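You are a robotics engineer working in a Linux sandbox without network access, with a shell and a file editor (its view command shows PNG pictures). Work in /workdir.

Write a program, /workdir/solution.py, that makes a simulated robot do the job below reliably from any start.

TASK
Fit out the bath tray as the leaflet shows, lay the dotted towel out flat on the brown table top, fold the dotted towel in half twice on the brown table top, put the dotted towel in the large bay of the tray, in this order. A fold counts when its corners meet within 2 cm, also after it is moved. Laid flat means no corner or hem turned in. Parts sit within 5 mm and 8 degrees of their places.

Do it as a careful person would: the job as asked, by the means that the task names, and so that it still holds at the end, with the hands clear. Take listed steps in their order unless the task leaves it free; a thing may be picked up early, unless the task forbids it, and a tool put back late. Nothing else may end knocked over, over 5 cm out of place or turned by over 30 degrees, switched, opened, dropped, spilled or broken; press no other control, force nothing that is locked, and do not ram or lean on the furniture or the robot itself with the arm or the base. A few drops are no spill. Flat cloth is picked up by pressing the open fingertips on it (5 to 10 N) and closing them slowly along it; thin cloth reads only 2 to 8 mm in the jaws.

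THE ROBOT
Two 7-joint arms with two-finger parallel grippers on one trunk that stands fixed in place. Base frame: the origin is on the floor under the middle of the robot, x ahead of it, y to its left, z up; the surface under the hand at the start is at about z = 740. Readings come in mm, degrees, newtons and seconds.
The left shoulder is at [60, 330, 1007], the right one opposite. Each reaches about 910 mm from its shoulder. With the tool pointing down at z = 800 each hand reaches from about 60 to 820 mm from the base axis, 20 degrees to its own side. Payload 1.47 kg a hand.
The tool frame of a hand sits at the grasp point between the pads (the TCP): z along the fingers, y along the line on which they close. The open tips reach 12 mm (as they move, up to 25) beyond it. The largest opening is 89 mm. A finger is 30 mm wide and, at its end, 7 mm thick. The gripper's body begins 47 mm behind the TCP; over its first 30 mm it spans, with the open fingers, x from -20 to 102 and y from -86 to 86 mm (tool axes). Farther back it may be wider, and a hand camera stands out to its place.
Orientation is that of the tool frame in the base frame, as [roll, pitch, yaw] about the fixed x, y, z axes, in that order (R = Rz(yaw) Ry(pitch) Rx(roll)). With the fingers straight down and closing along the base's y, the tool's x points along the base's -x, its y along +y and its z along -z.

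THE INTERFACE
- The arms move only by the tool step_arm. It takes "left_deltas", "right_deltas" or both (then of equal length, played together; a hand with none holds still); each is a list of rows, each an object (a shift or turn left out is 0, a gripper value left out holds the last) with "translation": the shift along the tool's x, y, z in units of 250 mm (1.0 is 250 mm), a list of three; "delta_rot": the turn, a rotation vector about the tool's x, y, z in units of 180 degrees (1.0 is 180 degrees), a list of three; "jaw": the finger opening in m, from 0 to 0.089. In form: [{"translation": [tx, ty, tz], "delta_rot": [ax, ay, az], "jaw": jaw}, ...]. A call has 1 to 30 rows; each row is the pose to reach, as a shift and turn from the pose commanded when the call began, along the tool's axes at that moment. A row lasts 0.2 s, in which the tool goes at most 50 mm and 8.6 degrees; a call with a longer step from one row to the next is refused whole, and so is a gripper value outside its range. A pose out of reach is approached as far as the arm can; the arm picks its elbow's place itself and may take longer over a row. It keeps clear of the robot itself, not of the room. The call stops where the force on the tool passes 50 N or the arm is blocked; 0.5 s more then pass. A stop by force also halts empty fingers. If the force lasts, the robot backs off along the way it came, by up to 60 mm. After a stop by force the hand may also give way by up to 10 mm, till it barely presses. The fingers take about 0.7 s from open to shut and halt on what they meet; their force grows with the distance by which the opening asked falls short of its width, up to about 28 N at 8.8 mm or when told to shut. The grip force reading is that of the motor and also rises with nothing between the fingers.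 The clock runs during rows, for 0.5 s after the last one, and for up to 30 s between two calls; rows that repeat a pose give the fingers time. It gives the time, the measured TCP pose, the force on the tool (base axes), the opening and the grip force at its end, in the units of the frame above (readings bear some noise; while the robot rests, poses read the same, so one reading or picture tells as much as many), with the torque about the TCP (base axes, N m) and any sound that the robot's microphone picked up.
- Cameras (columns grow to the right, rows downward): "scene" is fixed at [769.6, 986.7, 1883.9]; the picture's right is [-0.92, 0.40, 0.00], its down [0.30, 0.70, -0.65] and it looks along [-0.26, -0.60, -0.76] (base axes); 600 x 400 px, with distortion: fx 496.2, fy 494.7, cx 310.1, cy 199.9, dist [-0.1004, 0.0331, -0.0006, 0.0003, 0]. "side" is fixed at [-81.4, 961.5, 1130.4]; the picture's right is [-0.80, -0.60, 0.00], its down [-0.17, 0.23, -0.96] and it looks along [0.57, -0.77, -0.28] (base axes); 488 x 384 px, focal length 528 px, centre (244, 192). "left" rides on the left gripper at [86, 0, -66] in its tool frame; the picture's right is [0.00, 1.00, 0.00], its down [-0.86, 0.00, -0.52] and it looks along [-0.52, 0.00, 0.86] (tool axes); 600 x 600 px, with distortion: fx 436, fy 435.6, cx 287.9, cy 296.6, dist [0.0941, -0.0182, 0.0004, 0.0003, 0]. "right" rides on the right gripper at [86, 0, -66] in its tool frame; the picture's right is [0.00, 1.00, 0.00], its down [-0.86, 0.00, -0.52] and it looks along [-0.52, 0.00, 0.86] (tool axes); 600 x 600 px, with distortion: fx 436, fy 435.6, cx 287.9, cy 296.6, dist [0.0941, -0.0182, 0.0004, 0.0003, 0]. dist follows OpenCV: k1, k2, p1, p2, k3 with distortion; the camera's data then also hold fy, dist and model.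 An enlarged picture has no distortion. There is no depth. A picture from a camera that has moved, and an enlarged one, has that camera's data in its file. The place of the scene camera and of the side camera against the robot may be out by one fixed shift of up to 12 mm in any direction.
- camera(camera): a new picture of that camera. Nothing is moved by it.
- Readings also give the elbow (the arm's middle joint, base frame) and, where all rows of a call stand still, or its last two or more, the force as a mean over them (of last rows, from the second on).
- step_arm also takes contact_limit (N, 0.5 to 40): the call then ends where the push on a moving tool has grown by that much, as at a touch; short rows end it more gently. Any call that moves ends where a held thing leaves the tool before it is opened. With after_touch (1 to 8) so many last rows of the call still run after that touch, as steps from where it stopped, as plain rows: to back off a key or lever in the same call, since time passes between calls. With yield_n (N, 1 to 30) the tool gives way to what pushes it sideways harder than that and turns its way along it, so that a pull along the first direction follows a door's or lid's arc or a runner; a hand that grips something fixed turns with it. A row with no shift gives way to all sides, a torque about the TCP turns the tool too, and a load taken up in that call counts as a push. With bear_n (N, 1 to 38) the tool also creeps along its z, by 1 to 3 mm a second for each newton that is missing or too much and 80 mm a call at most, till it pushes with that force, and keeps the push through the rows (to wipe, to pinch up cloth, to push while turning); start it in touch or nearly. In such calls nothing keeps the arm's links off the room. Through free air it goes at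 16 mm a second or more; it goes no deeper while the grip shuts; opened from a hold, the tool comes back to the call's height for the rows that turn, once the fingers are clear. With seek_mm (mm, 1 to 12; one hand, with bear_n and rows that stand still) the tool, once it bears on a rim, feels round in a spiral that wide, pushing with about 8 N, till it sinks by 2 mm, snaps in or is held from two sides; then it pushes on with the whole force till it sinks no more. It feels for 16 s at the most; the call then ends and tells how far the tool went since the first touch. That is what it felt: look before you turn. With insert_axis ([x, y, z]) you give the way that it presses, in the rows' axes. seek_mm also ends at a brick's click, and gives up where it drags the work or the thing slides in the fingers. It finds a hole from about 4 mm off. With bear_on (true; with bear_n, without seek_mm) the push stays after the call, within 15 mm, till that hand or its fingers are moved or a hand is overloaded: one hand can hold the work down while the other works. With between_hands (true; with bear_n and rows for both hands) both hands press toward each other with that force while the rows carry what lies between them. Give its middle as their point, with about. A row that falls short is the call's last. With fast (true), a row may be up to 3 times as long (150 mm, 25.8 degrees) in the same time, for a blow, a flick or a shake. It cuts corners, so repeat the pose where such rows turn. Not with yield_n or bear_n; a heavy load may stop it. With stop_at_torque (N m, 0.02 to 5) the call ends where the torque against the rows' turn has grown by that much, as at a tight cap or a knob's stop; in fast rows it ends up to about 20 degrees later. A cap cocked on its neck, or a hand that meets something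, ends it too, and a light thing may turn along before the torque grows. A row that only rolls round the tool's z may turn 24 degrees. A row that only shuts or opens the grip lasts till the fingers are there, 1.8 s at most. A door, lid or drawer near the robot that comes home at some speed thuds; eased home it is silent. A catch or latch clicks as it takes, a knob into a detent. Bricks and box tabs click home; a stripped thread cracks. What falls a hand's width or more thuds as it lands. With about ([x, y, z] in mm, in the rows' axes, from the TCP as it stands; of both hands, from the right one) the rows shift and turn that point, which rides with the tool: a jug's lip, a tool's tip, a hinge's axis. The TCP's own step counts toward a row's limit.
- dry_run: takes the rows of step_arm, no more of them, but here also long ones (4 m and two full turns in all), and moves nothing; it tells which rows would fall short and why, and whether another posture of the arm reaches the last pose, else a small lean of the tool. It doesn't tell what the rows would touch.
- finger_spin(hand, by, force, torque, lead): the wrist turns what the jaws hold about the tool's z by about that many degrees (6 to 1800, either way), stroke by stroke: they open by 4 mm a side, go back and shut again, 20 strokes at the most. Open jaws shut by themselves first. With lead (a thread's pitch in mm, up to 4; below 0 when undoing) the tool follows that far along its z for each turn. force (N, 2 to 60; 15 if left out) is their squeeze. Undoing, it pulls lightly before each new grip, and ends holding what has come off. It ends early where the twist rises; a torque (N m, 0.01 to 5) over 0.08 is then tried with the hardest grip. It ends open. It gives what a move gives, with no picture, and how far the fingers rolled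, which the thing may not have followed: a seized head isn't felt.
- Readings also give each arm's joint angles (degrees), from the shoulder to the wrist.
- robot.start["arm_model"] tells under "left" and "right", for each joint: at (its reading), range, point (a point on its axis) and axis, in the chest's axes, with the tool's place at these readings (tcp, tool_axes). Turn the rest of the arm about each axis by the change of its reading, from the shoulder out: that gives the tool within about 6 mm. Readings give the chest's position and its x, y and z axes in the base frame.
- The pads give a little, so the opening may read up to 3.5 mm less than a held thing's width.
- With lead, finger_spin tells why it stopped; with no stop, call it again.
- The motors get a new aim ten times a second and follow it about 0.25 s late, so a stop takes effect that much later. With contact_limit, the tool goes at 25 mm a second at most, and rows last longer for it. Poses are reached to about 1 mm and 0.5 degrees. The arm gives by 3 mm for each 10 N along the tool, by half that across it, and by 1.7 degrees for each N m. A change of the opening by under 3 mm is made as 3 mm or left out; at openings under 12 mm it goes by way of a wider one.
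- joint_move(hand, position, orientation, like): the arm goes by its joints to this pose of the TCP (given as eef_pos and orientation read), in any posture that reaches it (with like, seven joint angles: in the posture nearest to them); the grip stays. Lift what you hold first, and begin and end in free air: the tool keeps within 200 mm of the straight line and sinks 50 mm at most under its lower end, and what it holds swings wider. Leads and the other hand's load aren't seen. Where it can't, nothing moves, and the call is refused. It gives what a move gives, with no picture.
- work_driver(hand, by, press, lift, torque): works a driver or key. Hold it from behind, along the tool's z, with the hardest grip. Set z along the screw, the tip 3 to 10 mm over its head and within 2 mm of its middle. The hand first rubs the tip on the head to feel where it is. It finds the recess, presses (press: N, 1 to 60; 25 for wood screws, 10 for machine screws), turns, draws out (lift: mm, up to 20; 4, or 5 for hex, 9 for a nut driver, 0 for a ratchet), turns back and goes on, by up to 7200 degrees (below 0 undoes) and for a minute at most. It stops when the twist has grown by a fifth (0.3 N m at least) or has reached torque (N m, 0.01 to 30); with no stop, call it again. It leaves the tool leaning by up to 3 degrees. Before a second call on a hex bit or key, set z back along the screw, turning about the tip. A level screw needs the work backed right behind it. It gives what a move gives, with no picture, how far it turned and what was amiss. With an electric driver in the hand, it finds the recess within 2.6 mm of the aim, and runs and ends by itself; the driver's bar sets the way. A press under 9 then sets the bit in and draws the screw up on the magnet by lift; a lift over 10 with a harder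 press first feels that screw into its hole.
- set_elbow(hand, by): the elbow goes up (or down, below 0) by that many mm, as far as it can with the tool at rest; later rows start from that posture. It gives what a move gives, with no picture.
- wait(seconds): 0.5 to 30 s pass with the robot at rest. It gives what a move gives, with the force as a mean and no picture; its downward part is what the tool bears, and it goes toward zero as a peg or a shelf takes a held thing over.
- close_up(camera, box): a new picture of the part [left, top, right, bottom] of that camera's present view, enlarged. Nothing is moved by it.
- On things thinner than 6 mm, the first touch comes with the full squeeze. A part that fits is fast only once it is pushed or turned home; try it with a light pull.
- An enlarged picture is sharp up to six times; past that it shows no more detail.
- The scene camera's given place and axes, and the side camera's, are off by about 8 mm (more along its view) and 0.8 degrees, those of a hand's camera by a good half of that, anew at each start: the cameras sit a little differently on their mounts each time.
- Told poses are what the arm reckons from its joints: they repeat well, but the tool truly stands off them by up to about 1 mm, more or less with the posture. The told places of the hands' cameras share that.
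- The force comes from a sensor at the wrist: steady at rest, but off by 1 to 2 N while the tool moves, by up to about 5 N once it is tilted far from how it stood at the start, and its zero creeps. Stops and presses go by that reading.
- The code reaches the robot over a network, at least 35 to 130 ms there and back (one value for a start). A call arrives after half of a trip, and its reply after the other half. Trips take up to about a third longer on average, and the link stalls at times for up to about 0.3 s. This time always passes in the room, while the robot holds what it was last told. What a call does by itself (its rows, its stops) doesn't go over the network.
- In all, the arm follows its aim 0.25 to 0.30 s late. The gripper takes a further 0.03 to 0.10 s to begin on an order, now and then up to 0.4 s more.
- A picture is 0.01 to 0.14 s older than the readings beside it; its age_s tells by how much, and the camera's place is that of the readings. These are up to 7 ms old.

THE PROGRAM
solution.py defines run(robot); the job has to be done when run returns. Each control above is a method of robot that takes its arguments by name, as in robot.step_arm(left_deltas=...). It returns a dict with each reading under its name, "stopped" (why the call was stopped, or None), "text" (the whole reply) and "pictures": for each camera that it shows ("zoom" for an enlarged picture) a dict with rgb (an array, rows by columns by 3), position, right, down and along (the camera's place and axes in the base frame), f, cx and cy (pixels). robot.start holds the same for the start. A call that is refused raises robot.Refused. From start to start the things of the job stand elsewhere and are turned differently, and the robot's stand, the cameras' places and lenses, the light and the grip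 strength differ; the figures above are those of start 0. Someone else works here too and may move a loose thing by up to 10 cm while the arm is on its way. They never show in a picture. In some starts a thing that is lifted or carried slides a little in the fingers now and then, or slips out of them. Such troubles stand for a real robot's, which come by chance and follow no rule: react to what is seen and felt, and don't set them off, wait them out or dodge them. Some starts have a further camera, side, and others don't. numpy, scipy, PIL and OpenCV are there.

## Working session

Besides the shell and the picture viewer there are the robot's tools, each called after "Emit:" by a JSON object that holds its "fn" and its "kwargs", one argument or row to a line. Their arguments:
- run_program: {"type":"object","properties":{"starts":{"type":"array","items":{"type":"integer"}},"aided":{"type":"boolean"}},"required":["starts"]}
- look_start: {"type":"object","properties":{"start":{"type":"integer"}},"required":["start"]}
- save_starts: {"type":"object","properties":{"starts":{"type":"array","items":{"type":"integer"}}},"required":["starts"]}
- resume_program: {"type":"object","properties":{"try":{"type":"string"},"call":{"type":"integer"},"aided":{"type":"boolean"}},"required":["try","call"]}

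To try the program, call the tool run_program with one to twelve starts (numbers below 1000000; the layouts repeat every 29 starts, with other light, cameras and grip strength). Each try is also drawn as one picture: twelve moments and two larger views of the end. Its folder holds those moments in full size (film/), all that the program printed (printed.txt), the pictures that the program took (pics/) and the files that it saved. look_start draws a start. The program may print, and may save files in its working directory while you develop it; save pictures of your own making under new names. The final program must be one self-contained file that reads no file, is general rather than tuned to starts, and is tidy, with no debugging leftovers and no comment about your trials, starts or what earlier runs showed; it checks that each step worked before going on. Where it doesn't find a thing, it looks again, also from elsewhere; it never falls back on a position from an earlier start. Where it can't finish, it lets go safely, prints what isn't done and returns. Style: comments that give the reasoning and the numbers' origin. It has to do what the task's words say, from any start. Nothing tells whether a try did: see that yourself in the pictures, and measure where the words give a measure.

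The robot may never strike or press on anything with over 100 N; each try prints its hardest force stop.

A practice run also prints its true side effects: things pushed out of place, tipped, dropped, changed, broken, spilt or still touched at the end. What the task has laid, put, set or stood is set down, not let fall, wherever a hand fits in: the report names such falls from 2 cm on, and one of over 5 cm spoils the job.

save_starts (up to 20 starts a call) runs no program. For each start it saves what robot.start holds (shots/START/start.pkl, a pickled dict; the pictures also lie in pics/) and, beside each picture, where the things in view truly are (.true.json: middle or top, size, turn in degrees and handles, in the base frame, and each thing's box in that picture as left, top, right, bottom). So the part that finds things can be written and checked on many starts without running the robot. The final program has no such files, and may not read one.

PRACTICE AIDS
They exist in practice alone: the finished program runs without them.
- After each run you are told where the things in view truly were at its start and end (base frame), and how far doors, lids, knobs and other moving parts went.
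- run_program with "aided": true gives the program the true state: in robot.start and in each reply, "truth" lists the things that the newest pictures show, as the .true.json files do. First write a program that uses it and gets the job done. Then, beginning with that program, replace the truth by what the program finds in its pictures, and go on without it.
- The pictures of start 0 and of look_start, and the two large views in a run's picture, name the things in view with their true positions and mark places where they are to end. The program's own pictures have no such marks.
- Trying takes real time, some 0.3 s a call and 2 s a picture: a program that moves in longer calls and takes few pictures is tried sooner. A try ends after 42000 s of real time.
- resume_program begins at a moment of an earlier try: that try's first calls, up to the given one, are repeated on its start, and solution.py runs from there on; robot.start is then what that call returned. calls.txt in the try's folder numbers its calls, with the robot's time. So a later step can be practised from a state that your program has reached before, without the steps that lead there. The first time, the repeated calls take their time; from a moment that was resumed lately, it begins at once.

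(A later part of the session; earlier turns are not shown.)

Emit:
{"fn": "run_program", "kwargs": {
  "starts": [2,10,22,24],
  "aided": true
}}

```text
start 2: the program ran to its end; ended at 252 s after 159 calls; force stops 0; side effects: none; picture: runs/007_start2/film.png
truly, at the start (base frame, mm): bottle stand middle [430.0, 383.0, 765.0], turned 119.0 degrees; small shampoo bottle middle [240.0, 450.0, 785.0], turned 43.0 degrees; small conditioner bottle middle [472.0, 263.0, 785.0], turned 93.0 degrees; small body wash bottle middle [322.0, 480.0, 785.0], turned 105.0 degrees; blue soap dish middle [708.0, 456.0, 765.0], turned -17.0 degrees; yuzu soap middle [423.0, 525.0, 753.0], turned -126.0 degrees; dotted towel middle [379.0, 52.0, 763.0], its own corners [[408.0, 62.0, 741.0], [503.0, 31.0, 752.0], [308.0, -28.0, 781.0], [230.0, 4.0, 741.0]], 23% lying open; brown table top top [540.0, 50.0, 740.0], turned -90.0 degrees; large bay of the tray top [375.0, -280.0, 746.0], turned -90.0 degrees; cypress bath tray middle [375.0, -250.0, 761.0], turned -90.0 degrees; leaflet middle [717.0, 99.0, 873.0], turned -87.0 degrees
truly, at the end (base frame, mm): bottle stand middle [631.0, -239.0, 765.0], turned 90.0 degrees; small shampoo bottle middle [240.0, 450.0, 785.0], turned 43.0 degrees; small conditioner bottle middle [472.0, 263.0, 785.0], turned 93.0 degrees; small body wash bottle middle [322.0, 480.0, 785.0], turned 105.0 degrees; blue soap dish middle [708.0, 456.0, 765.0], turned -17.0 degrees; yuzu soap middle [423.0, 525.0, 753.0], turned -126.0 degrees; dotted towel middle [379.0, 52.0, 763.0], its own corners [[408.0, 62.0, 741.0], [503.0, 31.0, 752.0], [308.0, -28.0, 781.0], [230.0, 4.0, 741.0]], 23% lying open; brown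 table top top [540.0, 50.0, 740.0], turned -90.0 degrees; large bay of the tray top [375.0, -280.0, 746.0], turned -90.0 degrees; cypress bath tray middle [375.0, -250.0, 761.0], turned -90.0 degrees; leaflet middle [717.0, 99.0, 873.0], turned -87.0 degrees

start 10: the program ran to its end; ended at 261 s after 162 calls; force stops 0; side effects: none; picture: runs/007_start10/film.png
truly, at the start (base frame, mm): bottle stand middle [406.0, 431.0, 765.0], turned 99.0 degrees; small shampoo bottle middle [357.0, 284.0, 785.0], turned -132.0 degrees; small conditioner bottle middle [367.0, 171.0, 785.0], turned 108.0 degrees; small body wash bottle middle [614.0, 226.0, 785.0], turned 38.0 degrees; blue soap dish middle [747.0, 184.0, 765.0], turned -18.0 degrees; yuzu soap middle [534.0, 188.0, 753.0], turned -9.0 degrees; dotted towel middle [429.0, -46.0, 762.0], its own corners [[433.0, -50.0, 741.0], [547.0, -91.0, 749.0], [334.0, -64.0, 766.0], [267.0, -65.0, 741.0]], 23% lying open; brown table top top [590.0, -100.0, 740.0], turned -90.0 degrees; large bay of the tray top [425.0, -430.0, 746.0], turned -90.0 degrees; cypress bath tray middle [425.0, -400.0, 761.0], turned -90.0 degrees; leaflet middle [713.0, -130.0, 873.0], turned -87.0 degrees; folded blue t-shirt middle [422.0, 975.0, 771.0], turned -89.0 degrees; folded blue t-shirt middle [425.0, 980.0, 750.0], turned -91.0 degrees
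truly, at the end (base frame, mm): bottle stand middle [483.0, -181.0, 765.0], turned 90.0 degrees; small shampoo bottle middle [357.0, 284.0, 785.0], turned -132.0 degrees; small conditioner bottle middle [367.0, 171.0, 785.0], turned 108.0 degrees; small body wash bottle middle [614.0, 226.0, 785.0], turned 38.0 degrees; blue soap dish middle [747.0, 184.0, 765.0], turned -18.0 degrees; yuzu soap middle [534.0, 188.0, 753.0], turned -9.0 degrees; dotted towel middle [429.0, -46.0, 762.0], its own corners [[433.0, -50.0, 741.0], [547.0, -91.0, 749.0], [334.0, -64.0, 766.0], [267.0, -65.0, 741.0]], 23% lying open; brown table top top [590.0, -100.0, 740.0], turned -90.0 degrees; large bay of the tray top [425.0, -430.0, 746.0], turned -90.0 degrees; leaflet middle [713.0, -130.0, 873.0], turned -87.0 degrees; cypress bath tray middle [425.0, -400.0, 761.0], turned -90.0 degrees

start 22: the program ran to its end; ended at 123 s after 57 calls; force stops 0; side effects: bt rack on the floor; picture: runs/007_start22/film.png
truly, at the start (base frame, mm): bottle stand middle [528.0, 181.0, 765.0], turned -92.0 degrees; small shampoo bottle middle [689.0, 30.0, 785.0], turned 103.0 degrees; small conditioner bottle middle [804.0, 296.0, 785.0], turned -24.0 degrees; small body wash bottle middle [537.0, 283.0, 785.0], turned -93.0 degrees; blue soap dish middle [497.0, 82.0, 765.0], turned 50.0 degrees; yuzu soap middle [689.0, 264.0, 753.0], turned 99.0 degrees; dotted towel middle [613.0, -132.0, 763.0], its own corners [[629.0, -132.0, 741.0], [741.0, -152.0, 752.0], [527.0, -165.0, 761.0], [445.0, -146.0, 742.0]], 22% lying open; brown table top top [740.0, -150.0, 740.0], turned -90.0 degrees; large bay of the tray top [575.0, -480.0, 746.0], turned -90.0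 degrees; cypress bath tray middle [575.0, -450.0, 761.0], turned -90.0 degrees
truly, at the end (base frame, mm): bottle stand middle [210.0, 27.0, 142.0], turned -117.0 degrees; small shampoo bottle middle [689.0, 30.0, 785.0], turned 103.0 degrees; small conditioner bottle middle [804.0, 296.0, 785.0], turned -24.0 degrees; small body wash bottle middle [537.0, 283.0, 785.0], turned -93.0 degrees; blue soap dish middle [497.0, 82.0, 765.0], turned 51.0 degrees; yuzu soap middle [689.0, 264.0, 753.0], turned 99.0 degrees; dotted towel middle [613.0, -132.0, 763.0], its own corners [[629.0, -132.0, 741.0], [741.0, -152.0, 752.0], [527.0, -165.0, 761.0], [445.0, -146.0, 742.0]], 22% lying open; brown table top top [740.0, -150.0, 740.0], turned -90.0 degrees; large bay of the tray top [575.0, -480.0, 746.0], turned -90.0 degrees; leaflet middle [855.0, -91.0, 873.0], turned -86.0 degrees; cypress bath tray middle [575.0, -450.0, 761.0], turned -90.0 degrees

start 24: the program ran to its end; ended at 270 s after 158 calls; force stops 0; side effects: none; picture: runs/007_start24/film.png
truly, at the start (base frame, mm): bottle stand middle [533.0, 400.0, 765.0], turned 122.0 degrees; small shampoo bottle middle [861.0, 359.0, 785.0], turned -18.0 degrees; small conditioner bottle middle [663.0, 379.0, 785.0], turned -130.0 degrees; small body wash bottle middle [695.0, 509.0, 785.0], turned 144.0 degrees; blue soap dish middle [818.0, 467.0, 765.0], turned 9.0 degrees; yuzu soap middle [636.0, 228.0, 753.0], turned 20.0 degrees; dotted towel middle [575.0, 48.0, 759.0], its own corners [[601.0, 49.0, 741.0], [673.0, -35.0, 752.0], [469.0, 57.0, 748.0], [416.0, 105.0, 741.0]], 25% lying open; brown table top top [740.0, 0.0, 740.0], turned -90.0 degrees; large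 bay of the tray top [575.0, -330.0, 746.0], turned -90.0 degrees; cypress bath tray middle [575.0, -300.0, 761.0], turned -90.0 degrees
truly, at the end (base frame, mm): bottle stand middle [483.0, -76.0, 765.0], turned 90.0 degrees; small shampoo bottle middle [861.0, 359.0, 785.0], turned -18.0 degrees; small conditioner bottle middle [663.0, 379.0, 785.0], turned -130.0 degrees; small body wash bottle middle [695.0, 509.0, 785.0], turned 144.0 degrees; blue soap dish middle [818.0, 467.0, 765.0], turned 9.0 degrees; yuzu soap middle [636.0, 228.0, 753.0], turned 20.0 degrees; dotted towel middle [575.0, 48.0, 759.0], its own corners [[601.0, 49.0, 741.0], [673.0, -35.0, 752.0], [469.0, 57.0, 748.0], [416.0, 105.0, 741.0]], 25% lying open; brown table top top [740.0, 0.0, 740.0], turned -90.0 degrees; large bay of the tray top [575.0, -330.0, 746.0], turned -90.0 degrees; cypress bath tray middle [575.0, -300.0, 761.0], turned -90.0 degrees
```

```bash
cd /workdir; grep -v '   \. ' runs/007_start24/log.txt | head -42 | cut -c1-200; echo; awk '/surveyed/,0' runs/007_start22/log.txt | head -50| cut -c1-200
```

```text
[0 0s 0r] > survey
[5 9s 24r]   look right view0
[7 11s 31r]   look right view1
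[9 12s 35r]   look left view2
[11 15s 45r]   look left view3
[13 18s 53r]   look left view4
[13 18s 57r]   spot soap <soap [637.0,231.9,753.0] y-69.3 t0.0 s1.29> true[636.0,228.0,753.0] y110.0 t0
[13 18s 60r]   spot soap dish <soap dish [817.3,471.7,765.0] y-80.0 t0.0 s1.10> true[818.0,467.0,765.0] y99.0 t0
[13 18s 60r]   spot green bottle <green bottle [694.9,512.8,785.0] y-0.0 t0.0 s0.95> true[695.0,509.0,785.0] y234.0 t0
[13 18s 60r]   spot orange bottle <orange bottle [861.1,365.3,785.0] y-0.6 t0.0 s1.13> true[861.0,359.0,785.0] y72.0 t0
[13 18s 61r]   spot white bottle <white bottle [664.9,382.6,785.0] y0.0 t0.0 s1.22> true[663.0,379.0,785.0] y-40.0 t0
[13 18s 65r]   spot bottle stand <bottle stand [535.4,402.5,765.0] y32.7 t0.0 s0.59> true[533.0,400.0,765.0] y212.0 t0
[15 33s 109r]   look left view5
[17 36s 119r]   look left view6
[19 38s 127r]   look left view7
[22 53s 173r]   look right view8
[24 57s 182r]   look right view9
[26 60s 190r]   look right view10
[26 60s 193r] surveyed {left:[-0.6,3.9,-4.2,0.4,0.6,0.6],right:[0.0,-0.6,3.2,0.3,-0.0,-0.0]} edge 398.0 leaflet [[880.5,-241.9],[869.5,181.9]] 
      <tray [579.8,-294.0,761.0] y0.1 t0.0 s1.09> true[575.0,-300.0,761.0] y0.0 t0 
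      <soap [636.8,228.1,753.0] y-69.9 t0.0 s1.29> true[636.0,228.0,753.0] y110.0 t0 
      <soap dish [818.1,467.1,765.0] y-80.5 t0.0 s1.10> true[818.0,467.0,765.0] y99.0 t0 
      <green bottle [694.7,509.6,785.0] y13.0 t0.0 s0.95> true[695.0,509.0,785.0] y234.0 t0 
      <orange bottle [861.5,359.2,785.0] y-52.5 t0.0 s1.13> true[861.0,359.0,785.0] y72.0 t0 
      <white bottle [663.9,378.8,785.0] y-14.9 t0.0 s1.22> true[663.0,379.0,785.0] y-40.0 t0 
      <bottle stand [533.3,400.2,765.0] y32.1 t0.0 s0.59> true[533.0,400.0,765.0] y212.0 t0
[26 60s 194r] > pick left <bottle stand [533.3,400.2,765.0] y32.1 t0.0 s0.59> [533.3,400.2,793.3,212.1,0.0,0.0]
[29 68s 214r]   look left view11
[29 68s 214r]   recheck True <bottle stand [533.4,400.1,765.0] y32.3 t0.0 s0.71> true[533.0,400.0,765.0] y212.0 t0
[38 79s 242r] > set_down left <bottle stand [488.0,-75.0,765.0] y0.0 t0.0 s0.00>
[40 85s 260r]   lowered to -0.1
[42 88s 265r] > pick right <bottle stand [488.0,-75.0,765.0] y0.0 t0.0 s0.00> [488.0,-75.0,801.3,-180.0,0.0,0.0]
[45 96s 283r]   look right view12
[45 96s 283r]   recheck True <bottle stand [493.6,-70.6,765.0] y-0.1 t0.0 s0.69> true[488.0,-74.0,765.0] y180.0 t0
[54 107s 307r] > insert <bottle stand [626.7,-186.0,771.0] y0.1 t0.0 s0.00> tray 36
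[56 109s 316r]   look right view13
[56 109s 316r]   confirm view13 <bottle stand [615.8,-242.4,828.6] y-0.2 t0.6 s0.55> shift [-2.0,3.7,-2.1] true[611.0,-247.0,831.0] y180.0 t0
[56 109s 320r]   recheck False <tray [579.8,-294.0,761.0] y0.1 t0.0 s1.09> true[575.0,-300.0,761.0] y0.0 t0
[56 109s 320r] Trying again: the tray is no longer where it was.
[56 109s 320r] > recover
[56 109s 320r] > set_down right <bottle stand [488.0,-75.0,765.0] y0.0 t0.0 s0.00>
[58 117s 341r]   lowered to -0.1

[26 62s 195r] surveyed {left:[0.4,0.8,3.1,-0.5,-0.2,0.1],right:[-0.0,-1.0,4.9,0.1,0.2,0.0]} edge 398.0 leaflet [[769.1,-304.7],[746.9,118.7]] 
      <tray [574.4,-455.8,761.0] y-0.1 t0.0 s0.80> true[575.0,-450.0,761.0] y0.0 t0 
      <soap [689.3,264.0,753.0] y9.3 t0.0 s1.30> true[689.0,264.0,753.0] y189.0 t0 
      <soap dish [497.0,81.2,765.0] y-39.8 t0.0 s1.06> true[497.0,82.0,765.0] y140.0 t0 
      <green bottle [536.6,283.1,785.0] y78.5 t0.0 s1.12> true[537.0,283.0,785.0] y-3.0 t0 
      <orange bottle [688.8,29.9,785.0] y1.4 t0.0 s0.99> true[689.0,30.0,785.0] y193.0 t0 
      <white bottle [804.0,296.1,785.0] y-18.3 t0.0 s1.20> true[804.0,296.0,785.0] y66.0 t0 
      <bottle stand [528.4,180.8,765.0] y-2.4 t0.0 s0.65> true[528.0,181.0,765.0] y-2.0 t0
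[26 62s 195r] > pick right <bottle stand [528.4,180.8,765.0] y-2.4 t0.0 s0.65> [504.4,181.8,801.3,-182.4,0.0,0.0]
[27 69s 209r]   . step_ r13 [502.6,182.2,873.9,-182.1,-0.1,-0.1] F[0.2,0.0,0.0] w88.8 g0 q[30,53,36,60,-30,75,64]
[28 69s 211r]   look right view11
[28 69s 211r]   recheck True <bottle stand [527.9,176.2,765.0] y-2.3 t0.0 s0.64> true[528.0,181.0,765.0] y-2.0 t0
[29 70s 213r]   . step_ r1 [502.8,181.8,873.7,-182.1,-0.1,-0.2] F[0.2,-0.3,-0.1] w73.9 g0 q[30,53,36,61,-30,75,64]
[30 72s 216r]   . step_ r1 [504.4,177.7,831.2,-182.5,0.1,0.1] F[0.0,0.1,-0.2] w73.9 g0 q[27,56,38,65,-33,69,66]
[31 74s 221r]   . step_ r6 [504.1,177.1,800.8,-182.0,0.0,0.0] F[0.0,0.1,0.0] w73.9 g0 q[27,58,37,66,-34,66,66]
[32 76s 226r]   . step_ r1 [504.4,177.1,801.2,-182.5,0.1,-0.0] F[0.1,0.3,0.0] w73.9 g0 q[27,58,36,67,-33,66,67]
[33 76s 228r]   . step_ r1 [503.5,177.6,801.2,-182.0,0.1,-0.0] F[0.0,0.0,-0.4] w73.9 g0 q[27,57,37,67,-33,66,66]
[34 77s 231r]   . step_ r1 [504.4,176.9,800.9,-182.5,-0.4,0.2] F[0.0,0.1,-0.5] w73.9 g0 q[27,58,37,66,-33,66,66]
[35 78s 232r]   . step_ r1 [503.4,177.3,801.3,-182.0,-0.0,-0.0] F[-0.1,0.2,-0.3] w73.9 g0 q[27,57,36,67,-33,66,66]
[36 80s 238r]   . step_ r1 [503.5,177.4,801.7,-182.0,-0.0,-0.3] F[-0.1,0.0,0.0] w52.1 g24 q[28,58,36,66,-33,66,66]
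[37 81s 241r]   . step_ r1 [503.5,177.0,826.4,-182.0,-0.0,-0.3] F[-0.2,0.2,-0.8] w52.1 g24 q[28,56,37,65,-32,69,66]
[37 81s 241r]   . load off [0.1,-0.0,-0.3] tilt 0
[37 81s 241r] > insert <bottle stand [621.7,-347.9,771.0] y-0.1 t0.0 s0.00> tray 36
[38 85s 254r]   . step_ r18 [585.8,-408.2,868.2,-180.3,0.1,-0.6] F[0.2,0.1,-0.2] w52.1 g24 q[-40,21,35,111,-16,52,3]
[38 85s 254r]   . load off [-0.3,-0.7,3.5] tilt 3
[39 85s 255r]   look right view12
[39 85s 255r]   confirm view12 <bottle stand [609.5,-412.3,829.9] y0.8 t1.0 s0.32> shift [-0.8,-3.6,-1.7] true[609.0,-408.0,828.0] y0.0 t3
[39 85s 259r]   recheck False <tray [574.4,-455.8,761.0] y-0.1 t0.0 s0.80> true[575.0,-450.0,761.0] y0.0 t0
[39 85s 259r] Trying again: the tray is no longer where it was.
[39 85s 259r] > recover
[39 85s 259r] > set_down right <bottle stand [473.0,-45.0,765.0] y60.0 t0.0 s0.00>
[40 93s 280r]   . step_ r13 [460.8,-65.8,828.9,-119.8,0.4,0.2] F[0.1,0.0,-0.8] w52.1 g24 q[-18,21,52,125,-24,44,-10]
[40 93s 280r]   . load off [-0.6,0.1,3.4] tilt 3
[41 96s 287r]   . step_ r9 [460.0,-65.8,803.0,-119.8,0.4,0.0] F[0.2,-0.1,0.4] w52.1 g24 q[-14,24,49,125,-28,42,-7]
[41 96s 287r]   . load off [0.8,0.2,1.4] tilt 0
[41 96s 287r]   . stopped: stopped in row 9 (right hand): the force on the tool changed by as much as was asked; the commanded pose now l
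[41 96s 287r]   lowered to 1.3
[42 97s 289r]   . step_ r1 [460.1,-65.6,803.0,-120.3,0.2,-0.5] F[0.0,-0.1,-0.3] w67.9 g0 q[-14,25,48,125,-28,42,-6]
[42 97s 289r]   . load off [0.4,-0.9,1.2] tilt 0
[43 99s 293r]   . step_ r4 [459.7,-66.2,874.8,-120.3,0.2,-0.5] F[0.3,-0.2,-0.3] w67.9 g0 q[-20,15,56,122,-16,50,-14]
[43 99s 293r] > pick right <bottle stand [473.0,-45.0,765.0] y60.0 t0.0 s0.00> [473.0,-45.0,801.3,-120.0,0.0,0.0]
[44 101s 297r]   . step_ r1 [472.5,-45.3,874.6,-119.8,-0.1,0.2] F[0.0,-0.2,-0.4] w88.8 g0 q[-16,20,54,117,-20,52,-11]
[45 101s 298r]   look right view13
[45 101s 298r]   recheck True <bottle stand [476.9,-46.9,765.0] y60.1 t0.0 s0.63> true[472.0,-44.0,765.0] y60.0 t0
[46 102s 300r]   . step_ r1 [472.9,-44.2,874.5,-119.8,-0.1,0.2] F[0.4,0.0,-0.5] w82.1 g0 q[-16,20,54,117,-20,52,-11]
[47 104s 303r]   . step_ r1 [476.9,-46.5,831.3,-119.8,0.1,-0.0] F[0.5,-0.2,-0.2] w82.1 g0 q[-12,25,49,118,-26,48,-8]
[48 106s 307r]   . step_ r6 [476.6,-47.1,801.1,-119.8,0.1,-0.0] F[0.3,-0.1,-0.2] w82.1 g0 q[-9,28,46,119,-30,44,-5]
[49 106s 309r]   . step_ r1 [476.7,-47.2,801.2,-119.8,0.1,-0.0] F[0.4,-0.2,-0.2] w82.1 g0 q[-10,28,46,119,-30,44,-5]
[50 107s 311r]   . step_ r1 [478.0,-46.4,801.1,-120.3,-0.4,0.1] F[0.6,-0.2,0.0] w82.1 g0 q[-9,29,46,119,-29,44,-5]
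[51 108s 313r]   . step_ r1 [476.6,-47.3,801.1,-119.8,0.1,-0.0] F[0.2,0.0,-0.1] w82.1 g0 q[-9,28,46,119,-30,44,-5]
```

```bash
cd /workdir; tail -22 runs/007_start22/log.txt | cut -c1-200; grep -h -E 'load off' runs/007_start{2,10,24}/log.txt | awk '{print $7,$9}' | sort | uniq -c | sort -rn | awk '{print $2,$3}' | tr '\n' ' ' | cut -c1-1500; echo; grep -B3 -A3 'view5$' runs/007_start24/log.txt | cut -c1-170;  grep -B3 -A1 'view8$' runs/007_start24/log.txt | cut -c1-170
```

```text
[48 106s 307r]   . step_ r6 [476.6,-47.1,801.1,-119.8,0.1,-0.0] F[0.3,-0.1,-0.2] w82.1 g0 q[-9,28,46,119,-30,44,-5]
[49 106s 309r]   . step_ r1 [476.7,-47.2,801.2,-119.8,0.1,-0.0] F[0.4,-0.2,-0.2] w82.1 g0 q[-10,28,46,119,-30,44,-5]
[50 107s 311r]   . step_ r1 [478.0,-46.4,801.1,-120.3,-0.4,0.1] F[0.6,-0.2,0.0] w82.1 g0 q[-9,29,46,119,-29,44,-5]
[51 108s 313r]   . step_ r1 [476.6,-47.3,801.1,-119.8,0.1,-0.0] F[0.2,0.0,-0.1] w82.1 g0 q[-9,28,46,119,-30,44,-5]
[52 109s 314r]   . step_ r1 [476.8,-47.0,801.5,-119.9,0.1,-0.0] F[0.2,0.0,-0.4] w82.1 g0 q[-9,28,46,119,-30,44,-5]
[53 111s 320r]   . step_ r1 [476.8,-47.0,802.3,-119.8,0.1,0.0] F[0.6,0.2,-0.2] w52.1 g24 q[-10,28,46,119,-29,44,-6]
[54 112s 324r]   . step_ r1 [477.1,-47.4,825.9,-119.8,0.1,0.0] F[0.4,0.1,-0.6] w52.1 g24 q[-13,26,50,119,-28,47,-7]
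[54 112s 324r]   . load off [0.2,-0.3,-0.4] tilt 0
[54 112s 324r] > insert <bottle stand [621.7,-347.9,771.0] y-0.1 t0.0 s0.00> tray 36
[55 116s 333r]   . step_ r13 [610.8,-408.3,867.8,-180.2,0.2,-0.3] F[0.2,0.1,-0.3] w52.1 g24 q[-36,26,32,104,-17,55,4]
[55 116s 333r]   . load off [-0.0,-0.5,6.5] tilt 0
[56 116s 334r]   look right view14
[56 116s 334r]   confirm view14 <bottle stand [610.7,-410.4,831.3] y-0.3 t0.1 s0.27> shift [-0.3,-1.9,0.8] true[611.0,-408.0,824.0] y0.0 t0
[56 116s 338r]   recheck False <tray [574.4,-455.8,761.0] y-0.1 t0.0 s0.80> true[575.0,-450.0,761.0] y0.0 t0
[56 116s 338r] Trying again: the tray is no longer where it was.
[56 116s 338r] > recover
[56 116s 338r] > set_down right <bottle stand [473.0,-45.0,765.0] y60.0 t0.0 s0.00>
[57 123s 362r]   . step_ r13 [472.5,-44.2,840.4,-119.9,-0.1,0.3] F[0.5,0.2,-0.5] w0.0 g15 q[-13,24,51,119,-25,48,-8]
[57 123s 362r]   . load off [-91.3,-266.6,659.7] tilt 143
[57 123s 362r]   . stopped: stopped in row 13 (right hand): the held thing left the tool; the commanded pose is now the measured one
[57 123s 362r] Not done: the move was stopped: stopped in row 13 (right hand): the held thing left the tool; the commanded pose is now the measured one.
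[57 123s 362r] END
[9.0,0.6,0.1] 0 [8.9,0.5,0.0] 0 [1.4,-0.2,-0.3] 0 [0.6,0.5,0.1] 0 [9.4,1.1,0.0] 0 [9.4,1.0,0.3] 0 [9.4,0.7,-0.2] 0 [9.4,0.2,0.2] 1 [9.4,0.1,0.2] 0 [9.3,0.4,0.4] 0 [9.3,-0.1,0.2] 0 [9.2,0.5,5.2] 0 [9.1,0.3,5.3] 0 [9.1,-0.4,0.6] 0 [9.0,0.8,-0.1] 0 [9.0,0.5,0.1] 0 [9.0,-0.2,5.5] 3 [8.9,0.5,-0.1] 0 [8.9,-0.1,0.5] 0 [8.9,-0.0,-0.1] 0 [8.8,0.8,0.2] 0 [8.8,0.0,-0.1] 0 [8.7,0.3,0.0] 0 [8.7,0.3,-0.6] 0 [8.7,-0.2,-0.5] 0 [8.6,0.3,0.0] 0 [8.6,-0.2,0.1] 0 [8.6,-0.1,-0.4] 0 [8.5,0.6,-0.1] 0 [8.5,0.5,0.2] 0 [8.5,-0.2,-0.0] 0 [8.4,0.4,-0.0] 0 [8.4,0.3,0.5] 0 [8.3,0.4,0.0] 0 [7.9,0.3,0.2] 0 [2.3,0.7,-2.3] 0 [2.0,0.4,0.3] 0 [1.9,-0.3,0.4] 0 [1.7,-0.0,0.4] 0 [1.6,0.0,0.3] 0 [1.4,0.4,-0.3] 0 [1.4,0.0,-0.1] 0 [1.3,0.3,0.5] 0 [1.3,0.3,0.4] 0 [1.3,0.3,-0.5] 0 [1.3,0.2,-0.1] 0 [1.3,-0.3,0.0] 0 [1.3,-0.2,-0.6] 1 [1.2,-0.1,0.3] 0 [1.1,0.3,0.5] 0 [1.1,0.3,-0.1] 0 [1.1,0.2,-0.0] 0 [1.0,0.4,-0.5] 0 [1.0,0.3,-0.0] 0 [1.0,0.2,0.2] 0 [0.9,0.6,0.3] 0 [0.9,0.3,0.2] 0 [0.9,-0.0,-0.4] 0 [0.8,0.6,0.3] 0 [0.8,-0.5,-0.2] 0 [0.8,-0.0,-0.4] 0 [0.7,0.2,0.2] 0 [0.6,-0.4,-0.1] 0 [0.6,-0.3,-0.3] 0 [0.6,-0.2,0.1] 0 [0.5,0.4,-0.2] 1 [0.5,0.1,-0.1] 0 [0.4,-0.1,6.4] 0 [0.2,-0.7,-0.0] 0 [0.2,-0.6,-2.1] 0 [0.0,0.4,0.5] 0 [-7.8,0.5,0.0] 0 [-7.7,0.5,-0.1] 0 [-7.5,0.3,-0.4] 0 [-7.2,0.1,0.1] 0 [-7.0,0.3,0.2] 0 [-6.8,0.8,-0.3] 0 [-6.1,0.1,-0.1] 0 [-6.0,0.3,-0.3] 0 [-6.0,0.0,-0.1] 0 [-5.9,0.7,0.2] 0 [-5.9,0.7,0.0] 0 [-5.9,0.5,-0.3] 0 [-5.9,0.3,0.3] 0 [-5.7,0.9,0.0] 0 [-5.7,0.9,-0.2] 0 [-5.7,0.9,-0.1] 0 [-5.5,0.8,-0.3] 0 [-5.4,-0.0

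[13 18s 61r]   spot white bottle <white bottle [664.9,382.6,785.0] y0.0 t0.0 s1.22> true[663.0,379.0,785.0] y-40.0 t0
[13 18s 65r]   spot bottle stand <bottle stand [535.4,402.5,765.0] y32.7 t0.0 s0.59> true[533.0,400.0,765.0] y212.0 t0
[14 33s 107r]   . step_ l21 [492.7,354.1,948.0,48.8,-0.1,-0.0] F[0.1,0.0,0.1] w88.7 g0 q[-24,-6,20,126,2,59,-136]
[15 33s 109r]   look left view5
[16 36s 117r]   . step_ l10 [565.9,347.5,947.6,118.7,0.1,0.2] F[0.6,-0.4,0.7] w88.7 g0 q[-20,8,19,111,-3,61,-61]
[17 36s 119r]   look left view6
[18 38s 125r]   . step_ l11 [596.1,422.9,947.2,198.7,-0.3,-0.1] F[-0.3,0.0,0.6] w88.7 g0 q[-17,15,8,101,-2,64,10]
[19 38s 127r]   look left view7
[20 48s 157r]   . step_ l7 [362.5,542.2,1019.8,223.6,0.6,-0.0] F[0.1,0.4,0.7] w88.7 g0 q[-33,-21,-2,130,0,71,9]
[21 53s 171r]   . step_ r24 [558.0,-202.7,900.4,-27.3,0.1,0.3] F[0.4,-0.6,0.1] w88.7 g0 q[-48,32,72,111,-34,62,-115]
[22 53s 173r]   look right view8
[23 57s 181r]   . step_ r10 [583.2,-188.5,899.5,-97.5,0.0,-0.0] F[-0.1,-0.3,0.3] w88.7 g0 q[-31,27,54,105,-25,60,-50]
```

View /workdir/runs/007_start22/film.png

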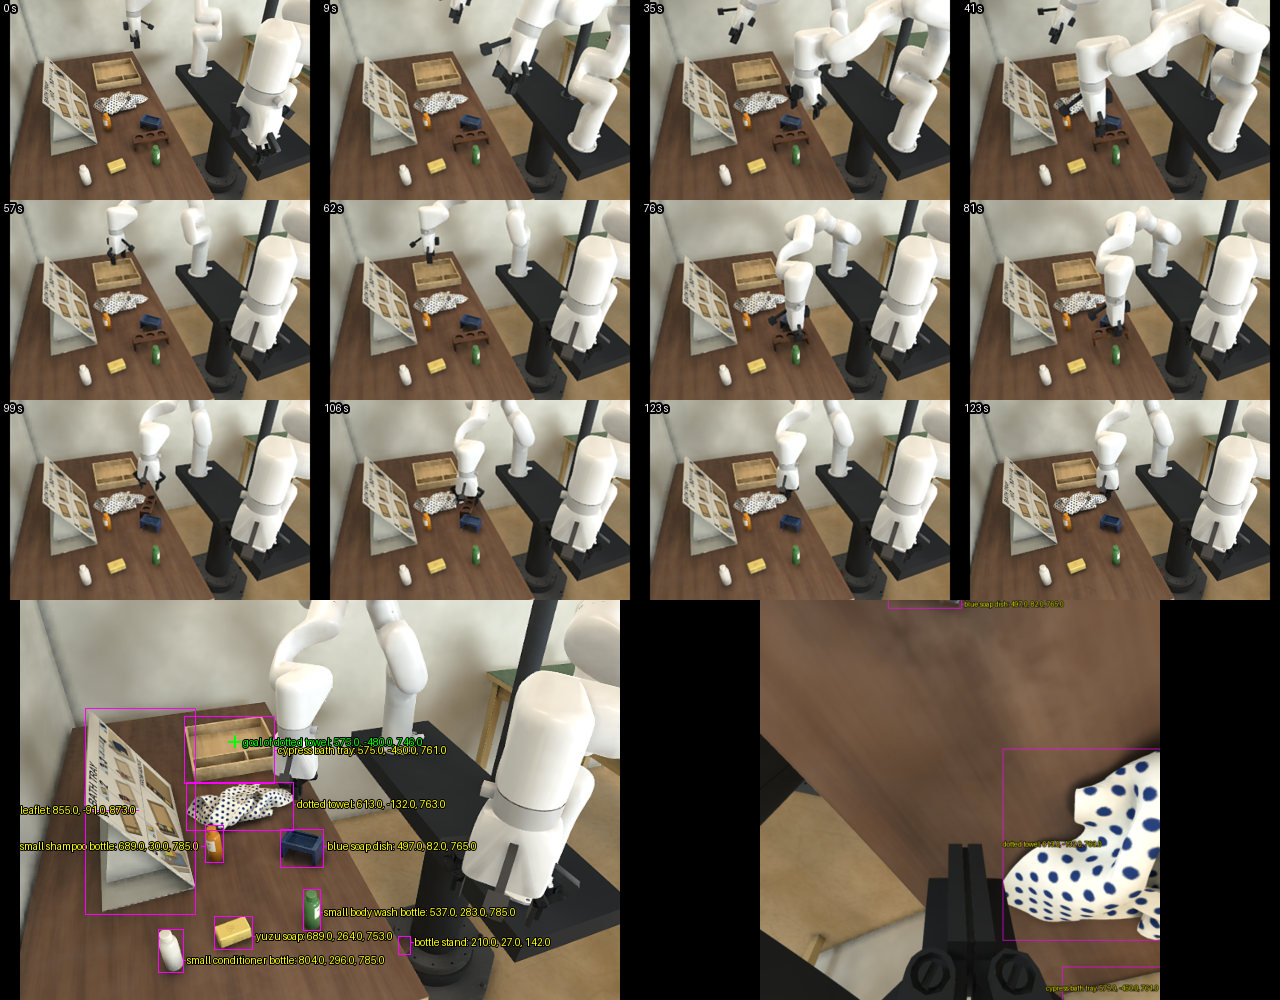

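```bash
cd /workdir && ls && wc -l src/*.py tools/* && cat tools/build.sh
```

```text
__pycache__
exp
pics
runs
shots
solution.py
src
start0
tools
  213 src/a_rig.py
  138 src/b_models.py
  236 src/c_vision.py
   99 src/d_scene.py
  262 src/e_cell.py
  288 src/f_parts.py
    9 src/z_run.py
   13 tools/brief.py
    5 tools/build.sh
   74 tools/dev.py
   14 tools/sheet.py
   30 tools/vload.py
 1381 total
#!/bin/sh
# build.sh final | build.sh dev [experiment.py ...]
cd /workdir; mode=$1; shift
if [ "$mode" = final ]; then cat src/[a-z]_*.py > solution.py; else cat src/[a-z]_*.py "$@" tools/dev.py > solution.py; fi
python3 -m py_compile solution.py && wc -l solution.py
```

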